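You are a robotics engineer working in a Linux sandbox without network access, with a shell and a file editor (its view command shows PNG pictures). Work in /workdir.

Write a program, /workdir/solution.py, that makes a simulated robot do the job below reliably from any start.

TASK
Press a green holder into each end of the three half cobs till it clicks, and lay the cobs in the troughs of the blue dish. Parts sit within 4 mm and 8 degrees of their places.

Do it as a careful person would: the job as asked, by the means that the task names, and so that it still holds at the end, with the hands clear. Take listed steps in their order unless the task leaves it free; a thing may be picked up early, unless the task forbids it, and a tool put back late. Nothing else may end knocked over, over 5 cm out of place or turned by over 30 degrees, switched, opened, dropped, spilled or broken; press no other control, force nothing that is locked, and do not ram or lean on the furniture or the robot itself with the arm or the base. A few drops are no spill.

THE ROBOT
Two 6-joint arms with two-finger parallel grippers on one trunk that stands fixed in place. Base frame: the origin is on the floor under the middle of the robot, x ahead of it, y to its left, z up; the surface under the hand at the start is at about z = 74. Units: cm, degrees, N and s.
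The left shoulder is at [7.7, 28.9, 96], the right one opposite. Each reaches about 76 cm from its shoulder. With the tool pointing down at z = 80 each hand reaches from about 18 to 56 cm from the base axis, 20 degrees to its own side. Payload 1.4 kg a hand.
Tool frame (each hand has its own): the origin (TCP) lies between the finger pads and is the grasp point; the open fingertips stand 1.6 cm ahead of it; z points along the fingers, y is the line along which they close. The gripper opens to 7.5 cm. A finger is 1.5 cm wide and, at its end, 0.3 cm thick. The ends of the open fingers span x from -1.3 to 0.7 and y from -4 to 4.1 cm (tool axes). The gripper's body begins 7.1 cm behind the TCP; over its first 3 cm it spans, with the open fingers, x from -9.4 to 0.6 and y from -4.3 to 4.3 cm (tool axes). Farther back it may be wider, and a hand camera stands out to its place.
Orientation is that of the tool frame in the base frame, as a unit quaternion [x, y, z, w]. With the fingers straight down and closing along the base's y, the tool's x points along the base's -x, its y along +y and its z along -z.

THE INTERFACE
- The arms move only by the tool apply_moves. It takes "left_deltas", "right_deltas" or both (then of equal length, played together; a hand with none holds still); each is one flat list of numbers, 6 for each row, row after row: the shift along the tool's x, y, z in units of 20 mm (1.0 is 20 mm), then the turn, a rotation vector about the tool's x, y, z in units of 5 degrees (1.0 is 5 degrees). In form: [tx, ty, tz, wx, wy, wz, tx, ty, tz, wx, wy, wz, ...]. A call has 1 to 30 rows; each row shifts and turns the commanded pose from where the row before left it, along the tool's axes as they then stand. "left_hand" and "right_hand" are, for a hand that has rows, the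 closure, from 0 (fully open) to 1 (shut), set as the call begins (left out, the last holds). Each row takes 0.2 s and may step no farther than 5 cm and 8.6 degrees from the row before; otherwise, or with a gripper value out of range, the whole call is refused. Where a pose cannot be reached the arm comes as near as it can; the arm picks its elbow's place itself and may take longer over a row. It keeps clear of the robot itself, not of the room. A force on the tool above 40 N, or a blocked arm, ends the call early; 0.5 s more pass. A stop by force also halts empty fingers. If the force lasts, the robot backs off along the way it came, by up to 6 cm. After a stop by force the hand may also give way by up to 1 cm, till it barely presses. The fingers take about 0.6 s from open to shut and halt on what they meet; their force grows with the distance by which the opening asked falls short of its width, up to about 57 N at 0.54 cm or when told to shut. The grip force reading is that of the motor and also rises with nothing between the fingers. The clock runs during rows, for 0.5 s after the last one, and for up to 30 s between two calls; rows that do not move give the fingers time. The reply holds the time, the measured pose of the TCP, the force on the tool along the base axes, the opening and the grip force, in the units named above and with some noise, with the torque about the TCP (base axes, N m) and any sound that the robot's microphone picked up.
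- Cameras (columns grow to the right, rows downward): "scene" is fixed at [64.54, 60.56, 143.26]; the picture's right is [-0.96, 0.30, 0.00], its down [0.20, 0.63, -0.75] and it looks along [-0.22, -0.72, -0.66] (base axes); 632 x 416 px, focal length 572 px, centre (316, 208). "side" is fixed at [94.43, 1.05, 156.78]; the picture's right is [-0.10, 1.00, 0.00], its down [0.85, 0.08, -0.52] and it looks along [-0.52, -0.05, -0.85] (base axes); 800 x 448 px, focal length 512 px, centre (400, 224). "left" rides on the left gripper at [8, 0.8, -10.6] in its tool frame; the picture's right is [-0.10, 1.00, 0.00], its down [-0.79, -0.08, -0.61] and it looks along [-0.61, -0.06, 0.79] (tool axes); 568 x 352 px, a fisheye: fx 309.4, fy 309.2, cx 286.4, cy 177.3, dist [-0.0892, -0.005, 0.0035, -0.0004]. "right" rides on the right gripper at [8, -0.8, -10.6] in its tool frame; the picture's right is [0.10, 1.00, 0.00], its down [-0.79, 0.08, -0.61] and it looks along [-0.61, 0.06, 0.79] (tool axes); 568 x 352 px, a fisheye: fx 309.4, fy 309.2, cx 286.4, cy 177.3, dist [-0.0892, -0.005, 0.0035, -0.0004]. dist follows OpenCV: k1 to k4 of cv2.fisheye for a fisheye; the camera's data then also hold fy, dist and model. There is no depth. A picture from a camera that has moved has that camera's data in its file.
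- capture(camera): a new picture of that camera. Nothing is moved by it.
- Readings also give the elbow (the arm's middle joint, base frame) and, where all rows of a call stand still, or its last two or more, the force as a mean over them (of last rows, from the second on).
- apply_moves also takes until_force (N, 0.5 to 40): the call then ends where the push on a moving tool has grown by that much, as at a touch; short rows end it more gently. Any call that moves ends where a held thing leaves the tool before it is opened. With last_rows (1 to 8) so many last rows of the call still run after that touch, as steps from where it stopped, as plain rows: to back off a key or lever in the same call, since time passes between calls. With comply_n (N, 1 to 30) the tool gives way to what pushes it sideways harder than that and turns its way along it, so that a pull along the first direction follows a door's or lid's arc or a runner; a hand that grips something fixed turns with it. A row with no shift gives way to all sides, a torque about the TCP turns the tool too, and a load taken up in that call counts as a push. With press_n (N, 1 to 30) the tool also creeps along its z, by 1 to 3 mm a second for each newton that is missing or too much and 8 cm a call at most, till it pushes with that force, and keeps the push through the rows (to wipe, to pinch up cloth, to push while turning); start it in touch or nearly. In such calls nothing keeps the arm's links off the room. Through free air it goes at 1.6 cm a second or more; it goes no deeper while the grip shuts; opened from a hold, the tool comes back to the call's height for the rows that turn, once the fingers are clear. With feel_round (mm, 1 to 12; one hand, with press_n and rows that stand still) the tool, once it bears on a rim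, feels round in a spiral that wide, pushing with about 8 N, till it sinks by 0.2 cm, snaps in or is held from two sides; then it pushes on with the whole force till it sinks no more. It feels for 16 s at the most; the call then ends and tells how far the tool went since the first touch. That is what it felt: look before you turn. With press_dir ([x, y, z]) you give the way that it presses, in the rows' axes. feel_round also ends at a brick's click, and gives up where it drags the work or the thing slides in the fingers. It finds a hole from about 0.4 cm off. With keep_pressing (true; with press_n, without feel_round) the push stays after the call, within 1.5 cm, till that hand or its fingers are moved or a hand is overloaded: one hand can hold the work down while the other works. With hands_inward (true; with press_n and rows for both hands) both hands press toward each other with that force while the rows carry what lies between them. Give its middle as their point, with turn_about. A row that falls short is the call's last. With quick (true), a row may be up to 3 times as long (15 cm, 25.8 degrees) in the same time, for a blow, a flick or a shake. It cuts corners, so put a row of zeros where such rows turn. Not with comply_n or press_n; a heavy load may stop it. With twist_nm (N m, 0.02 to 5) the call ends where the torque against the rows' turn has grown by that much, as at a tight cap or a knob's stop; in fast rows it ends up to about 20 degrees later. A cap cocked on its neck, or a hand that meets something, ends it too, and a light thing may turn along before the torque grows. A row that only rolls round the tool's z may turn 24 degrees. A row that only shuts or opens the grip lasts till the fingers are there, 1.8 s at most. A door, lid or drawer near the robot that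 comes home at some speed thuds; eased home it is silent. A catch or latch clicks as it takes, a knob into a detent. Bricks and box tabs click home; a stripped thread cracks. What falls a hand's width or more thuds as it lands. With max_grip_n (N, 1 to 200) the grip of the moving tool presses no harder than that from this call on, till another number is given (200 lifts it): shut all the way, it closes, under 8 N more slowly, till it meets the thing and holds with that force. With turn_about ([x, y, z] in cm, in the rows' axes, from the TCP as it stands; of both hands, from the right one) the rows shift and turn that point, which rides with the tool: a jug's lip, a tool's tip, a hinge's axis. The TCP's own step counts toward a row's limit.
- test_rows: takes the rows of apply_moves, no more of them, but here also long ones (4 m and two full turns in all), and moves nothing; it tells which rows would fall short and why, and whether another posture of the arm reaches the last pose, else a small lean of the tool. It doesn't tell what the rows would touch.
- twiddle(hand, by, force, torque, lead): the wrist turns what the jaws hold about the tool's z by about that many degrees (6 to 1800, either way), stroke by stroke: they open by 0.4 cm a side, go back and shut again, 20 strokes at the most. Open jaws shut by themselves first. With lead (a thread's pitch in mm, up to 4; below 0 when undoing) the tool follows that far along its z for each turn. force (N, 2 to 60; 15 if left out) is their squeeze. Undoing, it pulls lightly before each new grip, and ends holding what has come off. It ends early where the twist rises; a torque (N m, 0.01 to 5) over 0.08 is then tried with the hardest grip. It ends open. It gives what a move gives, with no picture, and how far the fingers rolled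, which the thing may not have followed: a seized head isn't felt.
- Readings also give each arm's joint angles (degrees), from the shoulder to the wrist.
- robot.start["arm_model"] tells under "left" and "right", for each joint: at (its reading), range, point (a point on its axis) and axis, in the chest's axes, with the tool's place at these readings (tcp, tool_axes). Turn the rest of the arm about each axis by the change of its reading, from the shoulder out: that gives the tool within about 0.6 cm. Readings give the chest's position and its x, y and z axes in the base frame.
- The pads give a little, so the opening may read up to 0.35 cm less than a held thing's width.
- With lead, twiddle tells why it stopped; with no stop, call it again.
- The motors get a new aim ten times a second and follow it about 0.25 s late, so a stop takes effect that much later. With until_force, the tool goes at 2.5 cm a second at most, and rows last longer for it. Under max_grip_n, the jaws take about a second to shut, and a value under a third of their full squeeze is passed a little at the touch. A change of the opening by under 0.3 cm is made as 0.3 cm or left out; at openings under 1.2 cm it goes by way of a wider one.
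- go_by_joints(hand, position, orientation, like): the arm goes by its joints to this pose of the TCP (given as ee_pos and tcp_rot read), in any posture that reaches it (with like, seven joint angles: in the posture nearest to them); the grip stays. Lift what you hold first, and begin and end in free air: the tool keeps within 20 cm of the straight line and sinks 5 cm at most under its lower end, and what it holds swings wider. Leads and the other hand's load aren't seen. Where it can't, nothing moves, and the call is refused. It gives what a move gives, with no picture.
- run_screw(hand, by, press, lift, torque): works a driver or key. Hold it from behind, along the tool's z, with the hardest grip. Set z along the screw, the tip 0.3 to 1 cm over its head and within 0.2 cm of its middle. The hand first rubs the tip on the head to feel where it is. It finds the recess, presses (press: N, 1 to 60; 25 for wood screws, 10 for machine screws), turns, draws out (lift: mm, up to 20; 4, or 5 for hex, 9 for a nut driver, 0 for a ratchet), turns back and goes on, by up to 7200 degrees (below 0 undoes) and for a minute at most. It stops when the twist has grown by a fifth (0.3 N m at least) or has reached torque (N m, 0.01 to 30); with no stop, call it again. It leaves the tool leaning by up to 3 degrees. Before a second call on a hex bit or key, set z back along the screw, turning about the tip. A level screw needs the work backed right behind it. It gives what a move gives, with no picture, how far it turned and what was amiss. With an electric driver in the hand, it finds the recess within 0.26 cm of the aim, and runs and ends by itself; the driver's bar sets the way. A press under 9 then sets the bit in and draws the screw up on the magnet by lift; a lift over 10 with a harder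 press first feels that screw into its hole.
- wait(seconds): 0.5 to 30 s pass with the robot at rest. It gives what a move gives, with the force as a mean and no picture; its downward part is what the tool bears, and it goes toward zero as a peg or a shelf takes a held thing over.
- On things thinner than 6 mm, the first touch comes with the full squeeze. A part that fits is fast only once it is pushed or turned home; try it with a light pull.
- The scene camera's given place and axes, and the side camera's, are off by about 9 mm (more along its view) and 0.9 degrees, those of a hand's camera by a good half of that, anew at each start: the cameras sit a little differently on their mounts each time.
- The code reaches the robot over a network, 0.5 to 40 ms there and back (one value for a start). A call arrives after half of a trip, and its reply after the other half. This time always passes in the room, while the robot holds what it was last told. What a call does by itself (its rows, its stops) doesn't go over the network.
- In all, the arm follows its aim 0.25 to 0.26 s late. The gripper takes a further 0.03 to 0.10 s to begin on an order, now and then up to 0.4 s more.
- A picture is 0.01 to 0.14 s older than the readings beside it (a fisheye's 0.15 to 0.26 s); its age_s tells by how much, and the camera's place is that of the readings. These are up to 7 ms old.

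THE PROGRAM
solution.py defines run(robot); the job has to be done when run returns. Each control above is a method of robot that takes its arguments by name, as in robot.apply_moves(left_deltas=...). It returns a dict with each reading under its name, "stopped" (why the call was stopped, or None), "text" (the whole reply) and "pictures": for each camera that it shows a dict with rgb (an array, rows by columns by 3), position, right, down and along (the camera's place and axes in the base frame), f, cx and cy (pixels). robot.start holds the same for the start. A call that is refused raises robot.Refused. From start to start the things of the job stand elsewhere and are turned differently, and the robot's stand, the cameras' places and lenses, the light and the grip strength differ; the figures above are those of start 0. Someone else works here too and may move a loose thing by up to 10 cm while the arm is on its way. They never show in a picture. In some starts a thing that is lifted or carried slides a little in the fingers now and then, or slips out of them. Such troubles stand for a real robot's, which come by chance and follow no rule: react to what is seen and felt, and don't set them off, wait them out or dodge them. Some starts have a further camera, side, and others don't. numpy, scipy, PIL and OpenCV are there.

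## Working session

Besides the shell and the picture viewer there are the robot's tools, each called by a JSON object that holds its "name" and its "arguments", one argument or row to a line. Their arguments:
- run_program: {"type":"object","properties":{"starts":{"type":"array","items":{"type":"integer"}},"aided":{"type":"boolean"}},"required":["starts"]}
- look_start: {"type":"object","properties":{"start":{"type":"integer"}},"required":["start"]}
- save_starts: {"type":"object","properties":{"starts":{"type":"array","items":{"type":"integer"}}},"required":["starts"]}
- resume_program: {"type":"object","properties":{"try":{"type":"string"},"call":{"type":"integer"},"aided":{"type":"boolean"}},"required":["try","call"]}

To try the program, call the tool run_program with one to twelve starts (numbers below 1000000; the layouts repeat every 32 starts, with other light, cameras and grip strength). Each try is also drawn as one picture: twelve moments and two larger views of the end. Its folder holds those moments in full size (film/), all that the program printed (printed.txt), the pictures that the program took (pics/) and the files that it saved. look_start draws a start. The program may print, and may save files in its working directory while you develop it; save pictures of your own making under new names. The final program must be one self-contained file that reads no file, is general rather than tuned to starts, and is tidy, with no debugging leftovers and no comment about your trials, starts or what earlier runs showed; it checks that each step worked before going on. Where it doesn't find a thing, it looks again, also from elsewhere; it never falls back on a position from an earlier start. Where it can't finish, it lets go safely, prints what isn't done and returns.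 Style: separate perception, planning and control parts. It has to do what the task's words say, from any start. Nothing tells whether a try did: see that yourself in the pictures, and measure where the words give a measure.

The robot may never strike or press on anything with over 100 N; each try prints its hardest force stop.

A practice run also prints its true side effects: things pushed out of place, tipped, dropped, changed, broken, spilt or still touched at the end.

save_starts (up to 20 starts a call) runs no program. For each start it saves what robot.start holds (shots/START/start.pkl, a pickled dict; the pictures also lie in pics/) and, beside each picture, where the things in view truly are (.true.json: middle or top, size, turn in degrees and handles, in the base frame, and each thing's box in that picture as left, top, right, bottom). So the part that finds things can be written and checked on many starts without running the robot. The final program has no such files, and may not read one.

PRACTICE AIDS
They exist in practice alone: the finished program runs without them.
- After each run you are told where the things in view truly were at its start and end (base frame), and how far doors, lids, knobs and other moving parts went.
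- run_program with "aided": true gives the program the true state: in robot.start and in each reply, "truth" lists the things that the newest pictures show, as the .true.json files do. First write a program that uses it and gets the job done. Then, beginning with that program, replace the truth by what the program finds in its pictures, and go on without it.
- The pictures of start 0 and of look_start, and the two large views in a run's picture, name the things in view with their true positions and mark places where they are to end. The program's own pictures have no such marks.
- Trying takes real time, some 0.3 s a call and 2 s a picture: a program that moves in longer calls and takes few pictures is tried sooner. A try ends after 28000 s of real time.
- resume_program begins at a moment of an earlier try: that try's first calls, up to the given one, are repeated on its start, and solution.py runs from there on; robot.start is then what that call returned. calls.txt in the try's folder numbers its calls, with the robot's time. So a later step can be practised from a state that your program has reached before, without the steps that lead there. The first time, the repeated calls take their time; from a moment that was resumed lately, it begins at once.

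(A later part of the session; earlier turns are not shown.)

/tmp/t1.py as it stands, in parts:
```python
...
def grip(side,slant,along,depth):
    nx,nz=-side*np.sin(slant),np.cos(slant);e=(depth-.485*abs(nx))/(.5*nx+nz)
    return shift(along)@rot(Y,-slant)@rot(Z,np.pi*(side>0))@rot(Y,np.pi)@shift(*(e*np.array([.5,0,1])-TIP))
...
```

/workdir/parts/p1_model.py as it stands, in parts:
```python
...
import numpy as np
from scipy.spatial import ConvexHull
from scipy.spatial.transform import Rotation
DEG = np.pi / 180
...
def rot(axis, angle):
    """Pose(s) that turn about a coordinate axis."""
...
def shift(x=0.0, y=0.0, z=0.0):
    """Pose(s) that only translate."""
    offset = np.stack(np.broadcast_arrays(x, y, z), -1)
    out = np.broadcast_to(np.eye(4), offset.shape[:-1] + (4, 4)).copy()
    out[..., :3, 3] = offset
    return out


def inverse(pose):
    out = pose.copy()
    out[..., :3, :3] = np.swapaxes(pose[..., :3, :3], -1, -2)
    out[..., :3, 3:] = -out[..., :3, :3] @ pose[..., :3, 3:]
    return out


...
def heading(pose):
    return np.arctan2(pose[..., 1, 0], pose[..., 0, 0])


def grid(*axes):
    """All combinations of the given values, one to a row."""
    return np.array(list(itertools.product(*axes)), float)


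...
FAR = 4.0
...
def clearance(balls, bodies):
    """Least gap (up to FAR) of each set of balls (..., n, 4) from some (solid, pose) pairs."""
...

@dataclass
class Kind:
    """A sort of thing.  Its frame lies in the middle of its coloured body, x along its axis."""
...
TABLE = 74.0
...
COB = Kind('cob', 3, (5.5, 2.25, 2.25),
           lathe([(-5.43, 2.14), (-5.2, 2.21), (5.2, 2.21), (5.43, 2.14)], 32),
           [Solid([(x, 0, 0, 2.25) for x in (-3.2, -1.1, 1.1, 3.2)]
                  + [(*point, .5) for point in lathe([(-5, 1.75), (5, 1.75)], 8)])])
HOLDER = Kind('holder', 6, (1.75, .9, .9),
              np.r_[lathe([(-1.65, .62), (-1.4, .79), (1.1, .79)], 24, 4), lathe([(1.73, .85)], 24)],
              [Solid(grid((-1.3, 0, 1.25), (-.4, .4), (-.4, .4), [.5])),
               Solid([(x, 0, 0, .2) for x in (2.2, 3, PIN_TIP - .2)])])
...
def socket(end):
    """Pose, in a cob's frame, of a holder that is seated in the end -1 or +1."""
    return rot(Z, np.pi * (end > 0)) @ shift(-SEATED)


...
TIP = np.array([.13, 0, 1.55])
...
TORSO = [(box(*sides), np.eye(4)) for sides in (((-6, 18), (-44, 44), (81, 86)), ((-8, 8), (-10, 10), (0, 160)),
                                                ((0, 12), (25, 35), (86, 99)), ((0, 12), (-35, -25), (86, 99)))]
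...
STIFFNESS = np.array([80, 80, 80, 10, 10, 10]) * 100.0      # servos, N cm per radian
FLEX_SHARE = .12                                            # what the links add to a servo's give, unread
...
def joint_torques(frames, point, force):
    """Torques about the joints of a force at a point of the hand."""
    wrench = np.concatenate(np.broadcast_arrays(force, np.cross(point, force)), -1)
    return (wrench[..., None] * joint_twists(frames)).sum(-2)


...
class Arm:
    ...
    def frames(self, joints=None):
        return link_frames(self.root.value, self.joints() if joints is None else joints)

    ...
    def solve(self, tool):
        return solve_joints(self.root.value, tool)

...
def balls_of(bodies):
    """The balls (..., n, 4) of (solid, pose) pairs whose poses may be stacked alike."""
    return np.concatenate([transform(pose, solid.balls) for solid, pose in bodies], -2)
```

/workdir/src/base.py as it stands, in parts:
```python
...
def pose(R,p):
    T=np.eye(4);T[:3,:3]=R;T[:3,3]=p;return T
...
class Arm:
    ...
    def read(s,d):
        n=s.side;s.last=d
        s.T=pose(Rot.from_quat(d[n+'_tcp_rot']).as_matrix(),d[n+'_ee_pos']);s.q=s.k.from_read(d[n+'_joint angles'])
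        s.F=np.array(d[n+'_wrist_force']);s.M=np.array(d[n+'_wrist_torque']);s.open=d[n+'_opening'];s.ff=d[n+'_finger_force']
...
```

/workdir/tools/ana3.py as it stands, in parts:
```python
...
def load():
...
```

```bash
cd /workdir/parts; sed -i 's/^from scipy.spatial import ConvexHull/from scipy.sparse.csgraph import dijkstra\nfrom scipy.spatial import ConvexHull/' p1_model.py; cat > p3_plan.py <<'E'
# ======================================================================================
# Planning: grips, places, meetings of the hands and the ways between them
# ======================================================================================

HOVER = 5.0             # height above a grip or a place from which the hand comes straight down
STANDOFF = 6.0          # how far out of its seat a holder starts, and the open hand ends
ROOMY = 1.2             # gap kept on the way
JOINT_LEVERS = np.array([45, 45, 35, 22, 18, 12])
PRESS_FORCE = 27.0
SERVO_LAG_LIMIT = .46   # a joint that lags its aim by much more counts as blocked
PIN_AXIS_ROLLS = (np.pi / 2, -np.pi / 2)


class Grips:
    """Ways to grip a lying thing: tool poses in its frame, with the opening to come in with.

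    A row holds: the side of the tool (along its x) to which the thing's +x points, how far the
    fingers slant toward that +x, where along the axis they grip, how far the hand leans round
    the axis, a half turn of the thing or none, the opening, and a penalty.
    """

    def __init__(self, rows, depth):
        self.rows, self.depth = rows, depth
        side, self.slant, along, lean, turned, self.opening, self.penalty = rows.T
        slant, lean = self.slant * DEG, lean * DEG
        down_x, down_z = -side * np.sin(slant), np.cos(slant)
        deep = depth - np.abs(np.sin(lean)) * self.opening / 2
        back = (deep - .485 * np.abs(down_x)) / (.5 * down_x + down_z)
        self.tools = (rot(Z, turned * np.pi) @ shift(along) @ rot(X, lean) @ rot(Y, -slant) @ rot(Z, np.pi * (side > 0))
                      @ rot(Y, np.pi) @ shift(back / 2 - TIP[X], 0, back - TIP[Z]))

    def only(self, mask):
        return Grips(self.rows[mask], self.depth)


def grip_rows(side, slants, best, alongs, leans, turns, openings):
    rows = grid([side], slants, alongs, leans, turns, openings)
    penalty = (abs(rows[:, 1] - best) / 25 + abs(rows[:, 2] - alongs[0]) + abs(rows[:, 3]) / 10
               + (openings[0] - rows[:, 5]) / 2)
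    return np.c_[rows, penalty]


PRESS_GRIPS = Grips(np.r_[grip_rows(-1, (20, 27, 34, 40), 25, (-.3,), (0,), (0,), (4, 2.9)),
                          grip_rows(1, (0, 10, 20, 30), 15, (-.5,), (0,), (0,), (4, 2.9))], .65)
COB_GRIPS = Grips(grip_rows(-1, (0, 8, 15, 22, 30), 12, (0,), (0,), (0, 1), (6.6, 5.6)), .9)
CARRY_GRIPS = {
    HOLDER: Grips(np.concatenate([grip_rows(side, (-42, -35, -25, -12, 0, 12, 25, 35, 42), 0, (0, -.9, .9),
                                            (0, -12, 12), (0,), (3.6, 2.7)) for side in (-1, 1)]), .65),
    COB: Grips(grip_rows(-1, (-30, -15, 0, 15, 30, 40), 10, (0, -2, 2), (0, -12, 12), (0, 1), (6.6, 5.6)), 1.5)}


@dataclass
class Grip:
    tool: np.ndarray
    opening: float
    slant: float
    score: float


@dataclass
class Meeting:
    """Where the cob is held for a press, and the seat of the holder in the cob's frame."""
    cob: np.ndarray
    seat: np.ndarray


class Planner:
    def __init__(self, scene):
        self.scene = scene
        self.random = np.random.default_rng(0)

    # ---- what is free

    def obstacles(self, ignore=()):
        lying = [thing for thing in self.scene.things if thing.arm is None and thing not in ignore]
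        return TORSO + self.scene.fixtures + [body for thing in lying for body in thing.bodies()]

    def reach_of(self, arm, joints=None, opening=None, loaded=True):
        """The bodies of an arm and of what it carries."""
        bodies = arm.bodies(joints, opening)
        if loaded and arm.load:
            bodies += arm.load.bodies(arm.tool(joints) @ arm.load.pose.value)
        return bodies

    def gaps(self, balls, obstacles):
        """Least gap from the obstacles, the table, what may lie beside the parts and the room beyond."""
        height = balls[..., Z] - balls[..., 3] - TABLE
        beside = np.maximum(height - 3, 3.5 - self.scene.outside(balls, self.scene.patch))
        room = -self.scene.outside(balls, self.scene.fence) - balls[..., 3]
        return np.minimum(np.minimum(np.minimum(height, beside), room).min(-1), clearance(balls, obstacles))

    def rate(self, arm, tools, openings, obstacles, lift=HOVER):
        """Score for coming straight down to each tool pose; -inf where that cannot be done."""
        joints = arm.solve(shift(z=np.array([0, lift / 2, lift]))[:, None] @ tools)
        slack = arm.slack(joints).min(0)
        score = np.full(len(tools), -np.inf)
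        able = np.flatnonzero(slack > 3 * DEG)
        if able.size:
            gap = self.gaps(balls_of(arm.bodies(joints[:, able], openings[able])), obstacles).min(0)
            score[able] = np.where(gap > .08, np.minimum(slack[able] / DEG, 18) / 9 + 4 * np.minimum(gap, .3), -np.inf)
        return score

    # ---- grips and places

    def grips(self, arm, thing, grips, place=None):
        """The grips by which the arm can take a thing, or leave it at a place, best first."""
        place = thing.place() if place is None else place
        tools = upright(place) @ grips.tools
        score = self.rate(arm, tools, grips.opening, self.obstacles([thing])) - grips.penalty
        return [Grip(grips.tools[k], grips.opening[k], grips.slant[k], score[k])
                for k in np.argsort(-score) if np.isfinite(score[k])]

    def laying_grips(self, arm, cob, trough):
        """The cob grips whose slant also allows the arm to lay the cob in the trough."""
        narrow = COB_GRIPS.only(COB_GRIPS.opening < 6)
        slants = [grip.slant for grip in self.grips(arm, cob, narrow, shift(z=.35) @ trough)]
        return COB_GRIPS.only(np.isin(COB_GRIPS.slant, slants))

    def best_place(self, arm, places, opening):
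        """The place, of several, at which the arm can best leave what it holds."""
        tools = places @ inverse(arm.load.pose.value)
        score = self.rate(arm, shift(z=.35) @ tools, np.full(len(tools), opening), self.obstacles())
        return places[np.argmax(score)] if np.isfinite(score.max()) else None

    def free_spots(self, thing):
        """Poses on the table among the parts at which a thing would lie free, and their gaps."""
        spots = self.scene.patch_points(2.0)
        turns = np.arange(24) * 15 * DEG
        poses = (shift(*spots.T, TABLE + thing.kind.half_size[Z])[:, None] @ rot(Z, turns)).reshape(-1, 4, 4)
        balls = balls_of(thing.bodies(poses))
        gap = clearance(balls, self.obstacles([thing]))
        free = (gap > 1.5) & (self.scene.outside(balls, self.scene.patch).max(-1) < -1)
        return poses[free], gap[free]

    def staging(self, thing, giver, tools, taker, wanted):
        """A free spot to which the giver, by one of its tool poses, can bring a thing for the taker.

        Returns the index of the tool pose and the spot, or None.
        """
        spots, gap = self.free_spots(thing)
        if not len(spots) or not len(tools) or not len(wanted.tools):
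            return None
        ease = lambda arm, poses: np.minimum(arm.slack(arm.solve(spots[:, None] @ poses)) / DEG, 20) / 9
        wide = wanted.only(wanted.opening == wanted.opening.max())
        giving = ease(giver, tools) - .15 * np.arange(len(tools))
        distance = np.linalg.norm(spots[:, :2, 3] - thing.place()[:2, 3], axis=1)
        score = (ease(taker, wide.tools) - wide.penalty).max(1) + giving.max(1) + gap / 3 - distance / 40
        opening = np.array([2 * thing.kind.half_size[Y] + 1.2])
        for k in np.argsort(-score)[:240:3]:
            for j in np.argsort(-giving[k])[:3]:
                tool = shift(z=.15) @ spots[k] @ tools[j]
                if np.isfinite(self.rate(giver, tool[None], opening, self.obstacles([thing]))[0]):
                    taken = self.grips(taker, thing, wanted, spots[k])
                    if taken and taken[0].score > 1:
                        return j, spots[k]
        return None

    def relay(self, thing, taker, wanted):
        """(arm, grip, spot): a move of the thing after which the taker can grip it as wanted, or is nearer to that."""
        carry = CARRY_GRIPS[thing.kind]
        options = [(arm, self.grips(arm, thing, carry)) for arm in self.scene.arms]
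        options = sorted([option for option in options if option[1]], key=lambda option: -option[1][0].score)
        for second_hand in (False, True):
            for giver, grips in options:
                grips = list({(grip.slant, grip.tool[0, 0] > 0): grip for grip in grips[::-1]}.values())
                grips.sort(key=lambda grip: -grip.score)
                tools = np.array([grip.tool for grip in grips[:8]])
                goal = (giver, carry.only(carry.penalty < .5)) if second_hand else (taker, wanted)
                found = None if second_hand and grips[0].score > 2 else self.staging(thing, giver, tools, *goal)
                if found:
                    return giver, grips[found[0]], found[1]
        return None

    def drag(self, holder):
        """(arm, tool pose, pull): shut fingertips on top of a holder that is beyond any grip, and their way back."""
        obstacles = self.obstacles([holder])
        place = holder.place()
        turns = grid(np.arange(40, 66, 4), (-15, 0, 15), np.arange(-112, 113, 16)) * DEG
        best, best_score = None, -np.inf
        for arm in self.scene.arms:
            way = place[:3, 3] - arm.root.value[:3, 3]
            azimuth = np.arctan2(way[Y], way[X])
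            tip = place[:3, 3] + (0, 0, HOLDER.half_size[Z] + .15)
            tools = (shift(*tip) @ rot(Z, azimuth) @ rot(Y, np.pi - turns[:, 0]) @ rot(X, turns[:, 1])
                     @ rot(Z, turns[:, 2]) @ shift(*-TIP))
            start = self.rate(arm, tools, np.zeros(len(tools)), obstacles, 3)
            tools, start = tools[np.isfinite(start)], start[np.isfinite(start)]
            for length, swerve in grid((4, 7, 10), (0, -25, 25, -50, 50)) if len(tools) else ():
                pull = -length * rot(Z, azimuth + swerve * DEG)[:3, X]
                steps = shift(*(np.linspace(.2, 1, 5)[:, None] * pull).T)
                balls = balls_of(holder.bodies(steps @ place))
                room = clearance(balls, obstacles)
                if room.min() < .2 or self.scene.outside(balls[-1], self.scene.patch).max() > 0:
                    continue
                score = np.min([start] + [self.rate(arm, step @ tools, np.zeros(len(tools)), obstacles, 3)
                                          for step in steps[2::2]], 0)
                score += min(room[-1], 2.5) + length * np.cos(swerve * DEG) / 4 - np.linalg.norm(way) / 5
                if score.max() > best_score:
                    best, best_score = (arm, tools[np.argmax(score)], pull), score.max()
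        return best

    # ---- the order of the work

    def ready_holders(self, arm):
        """(holder, grip) pairs that the arm can take for pressing, those most in the way of the dish first."""
        dish = inverse(self.scene.dish.place())
        pairs = [(holder, self.grips(arm, holder, PRESS_GRIPS)) for holder in self.scene.loose(HOLDER)]
        pairs = [(holder, grips[0]) for holder, grips in pairs if grips]
        return sorted(pairs, key=lambda pair: abs((dish @ pair[0].place())[X, 3]) / 8 - pair[1].score)

    def jobs(self):
        """(arm, cob, grips) for the cobs that are not done, cheapest first; the grips suit a free trough."""
        scene = self.scene
        cobs = [cob for cob in scene.loose(COB) if not scene.is_done(cob)]
        ready = {arm: len(self.ready_holders(scene.other(arm))) for arm in scene.arms}
        options = []
        for cob in cobs:
            for trough in scene.free_troughs(cob):
                usable = {arm: self.laying_grips(arm, cob, trough) for arm in scene.arms}
                usable = {arm: grips for arm, grips in usable.items() if len(grips.tools)}
                for arm, grips in usable.items():
                    direct = self.grips(arm, cob, grips)
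                    cost = (max(0, 2 - len(cob.holders) - ready[arm]) + .6 * len(usable) - len(cob.holders)
                            + (-direct[0].score / 10 if direct else 1.5))
                    options.append((cost, arm, cob, grips))
        return [option[1:] for option in sorted(options, key=lambda option: option[0])]

    # ---- where the hands meet

    def meeting(self, cob_arm, pin_arm, ends, rolls=PIN_AXIS_ROLLS):
        """Where the hands can bring holder and cob together and press hardest; (end, Meeting) or None."""
        cob, holder = cob_arm.load, pin_arm.load
        seats = [(end, socket(end) @ rot(X, roll)) for end in ends for roll in rolls]
        spots = self.scene.patch_points(2.0)
        count = 12000
        obstacles = self.obstacles()
        found = []
        for end, seat in seats:
            places = shift(*spots[self.random.integers(len(spots), size=count)].T,
                           self.random.uniform(TABLE + 6, TABLE + 24, count))
            places[:, :3, :3] = Rotation.random(count, random_state=self.random).as_matrix()
            for spread in (1, .5, 0):
                score, pairs = self.rate_meetings(cob_arm, pin_arm, places, seat, obstacles)
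                order = np.argsort(-score)[:40]
                places, score, pairs = places[order], score[order], pairs[:, order]
                if spread:
                    steps = self.random.normal(size=(40 * 40, 6)) * spread * np.array([2.5] * 3 + [10 * DEG] * 3)
                    moved = shift(*steps[:, :3].T)
                    moved[:, :3, :3] = Rotation.from_rotvec(steps[:, 3:]).as_matrix()
                    places = np.r_[places, np.repeat(places, 40, 0) @ moved]
            found += [(value, end, Meeting(place, seat), pairs[:, k])
                      for k, (value, place) in enumerate(zip(score, places)) if np.isfinite(value)]
        for _, end, meeting, (holding, seated, apart) in sorted(found, key=lambda entry: -entry[0]):
            way = np.linspace(seated, apart, 3)
            hand = balls_of(pin_arm.bodies(way, 3.5))
            if clearance(hand, cob_arm.bodies(holding)).min() > .9:
                return end, meeting
        return None

    def rate_meetings(self, cob_arm, pin_arm, places, seat, obstacles):
        """Scores of cob poses for a press, and the joints: cob arm, pin arm seated and pin arm apart."""
        in_hand = inverse(pin_arm.load.pose.value)
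        seats = places @ seat
        joints = np.array([cob_arm.solve(places @ inverse(cob_arm.load.pose.value)), pin_arm.solve(seats @ in_hand),
                           pin_arm.solve(seats @ shift(-STANDOFF) @ in_hand)])
        arms = (cob_arm, pin_arm, pin_arm)
        slack = np.min([arm.slack(angles) for arm, angles in zip(arms, joints)], 0)
        able = np.flatnonzero((slack > 5 * DEG) & (self.scene.outside(places[:, :3, 3], self.scene.patch) < -2))
        score = np.full(len(places), -np.inf)
        slack, lag = slack[able], np.zeros(len(able))
        for arm, angles, push in ((cob_arm, joints[0, able], -PRESS_FORCE), (pin_arm, joints[1, able], PRESS_FORCE)):
            give = joint_torques(arm.frames(angles), seats[able, :3, 3], push * seats[able, :3, X]) / STIFFNESS
            slack = np.minimum(slack, arm.slack(angles + give * (1 + FLEX_SHARE)) + 4 * DEG)
            lag = np.maximum(lag, np.abs(give).max(-1))
        travel = sum(self.distance(joints[k, able], arms[k].joints()) for k in (0, 2))
        score[able] = (np.minimum(slack / DEG, 20) / 8 - 25 * np.maximum(lag - SERVO_LAG_LIMIT, 0) - 2 * lag
                       - travel / 80 - (places[able, Z, 3] - TABLE) / 8)
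        score[able[slack < 6 * DEG]] = -np.inf
        keep = np.argsort(-score)[:250]
        keep = keep[np.isfinite(score[keep])]
        balls = [balls_of(self.reach_of(arm, angles[keep])) for arm, angles in zip(arms, joints)]
        gap = np.min([self.gaps(some, obstacles) for some in balls], 0)
        thick = [some[:, :sum(len(solid.balls) for _, solid in cob_arm.links)] for some in balls[:2]]
        between = np.linalg.norm(thick[0][:, :, None, :3] - thick[1][:, None, :, :3], axis=-1)
        between = (between - thick[0][:, :, None, 3] - thick[1][:, None, :, 3]).min((1, 2), initial=FAR)
        gap = np.minimum(gap - .5, between)
        result = np.full(len(places), -np.inf)
        result[keep] = score[keep] + np.minimum(gap, 2.5) - 20 * (gap < 1)
        return np.where(result > -15, result, -np.inf), joints

    # ---- ways

    @staticmethod
    def distance(first, second):
        return np.linalg.norm((first - second) * JOINT_LEVERS, axis=-1)

    def route(self, arm, goal):
        """Corners, in joint angles, of a free way to the goal; None if none is found."""
        start = arm.joints()
        obstacles = self.obstacles() + self.reach_of(self.scene.other(arm))
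        gaps = lambda joints: self.gaps(balls_of(self.reach_of(arm, joints)), obstacles)
        ends = np.array([start, goal])
        end_gaps = gaps(ends)
        if end_gaps[1] < 0:
            return None

        def free(joints):
            allowed = (end_gaps - .15 + .08 * self.distance(joints[:, None], ends)).min(1)
            return gaps(joints) > np.minimum(ROOMY, allowed)

        def passable(first, second):
            return free(np.linspace(first, second, int(self.distance(first, second) / 1.2) + 2)).all()

        if passable(start, goal):
            return ends
        lifted = arm.solve(shift(z=np.array([2, 5, 9]))[:, None] @ arm.tool(ends)).reshape(-1, 6)
        for spread in (8, 16, 30):
            along = np.clip(self.random.uniform(-.2, 1.2, (300, 1)), 0, 1)
            scatter = self.random.normal(size=(300, 6)) * self.random.uniform(.2, 1, (300, 1)) * spread / JOINT_LEVERS
            nodes = np.r_[lifted, start + along * (goal - start) + scatter]
            nodes = np.r_[ends, nodes[(arm.slack(nodes) > 2 * DEG) & free(nodes)][:90]]
            cost = self.distance(nodes[:, None], nodes) ** 1.1
            proven = set()
            for _ in range(250):
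                before = dijkstra(cost, indices=1, return_predecessors=True)[1]
                if before[0] < 0:
                    break
                way = [0]
                while way[-1] != 1:
                    way.append(before[way[-1]])
                for a, b in zip(way, way[1:]):
                    if (a, b) not in proven and not passable(nodes[a], nodes[b]):
                        cost[a, b] = cost[b, a] = 0
                        break
                    proven.add((a, b))
                else:
                    return nodes[way]
        return None

    def waiting_places(self, arm, needed):
        """Postures, nearest first, in which the arm keeps well clear of the bodies that the other arm needs."""
        spots = np.r_[self.scene.patch_points(6.0), [] if arm.load else arm.tool(rest(arm))[None, :2, 3]] \
            if not arm.load else self.scene.patch_points(6.0)
        way = spots - arm.root.value[:2, 3]
        facing = rot(Z, np.arctan2(way[:, Y], way[:, X])) @ rot(Y, 165 * DEG)
        joints = arm.solve(np.concatenate([shift(*spots.T, TABLE + height) @ facing for height in (10, 17)]))
        joints = joints[arm.slack(joints) > 5 * DEG]
        if not arm.load:
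            joints = np.r_[joints, [rest(arm)], [rest(arm) + (25 * DEG * arm.side, 0, 0, 0, 0, 0)]]
        balls = balls_of(self.reach_of(arm, joints))
        gap = clearance(balls, needed)
        cost = self.distance(joints, arm.joints()) - 25 * gap
        return [joints[k] for k in np.argsort(cost) if gap[k] > 2 and self.gaps(balls[k], self.obstacles()) > ROOMY]


def upright(place):
    """The pose of a lying thing, rolled about its axis till its y is level."""
    axis = place[:3, X]
    return shift(*place[:3, 3]) @ rot(Z, heading(place)) @ rot(Y, -np.arcsin(np.clip(axis[Z], -1, 1)))


def rest(arm):
    """A posture high up in front of the arm's own shoulder."""
    return np.radians([5 * arm.side, 8, 88, 76, 0, 0])


E
python3 - <<'E'
s=open('/workdir/parts/p3_plan.py').read()
s=s.replace("""        spots = np.r_[self.scene.patch_points(6.0), [] if arm.load else arm.tool(rest(arm))[None, :2, 3]] \\
            if not arm.load else self.scene.patch_points(6.0)
""","""        spots = self.scene.patch_points(6.0)
""")
open('/workdir/parts/p3_plan.py','w').write(s)
s=open('/workdir/parts/p1_model.py').read()
s=s.replace("@dataclass\nclass Kind","@dataclass(eq=False)\nclass Kind")
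open('/workdir/parts/p1_model.py','w').write(s)
E
```

```text
(no output)
```

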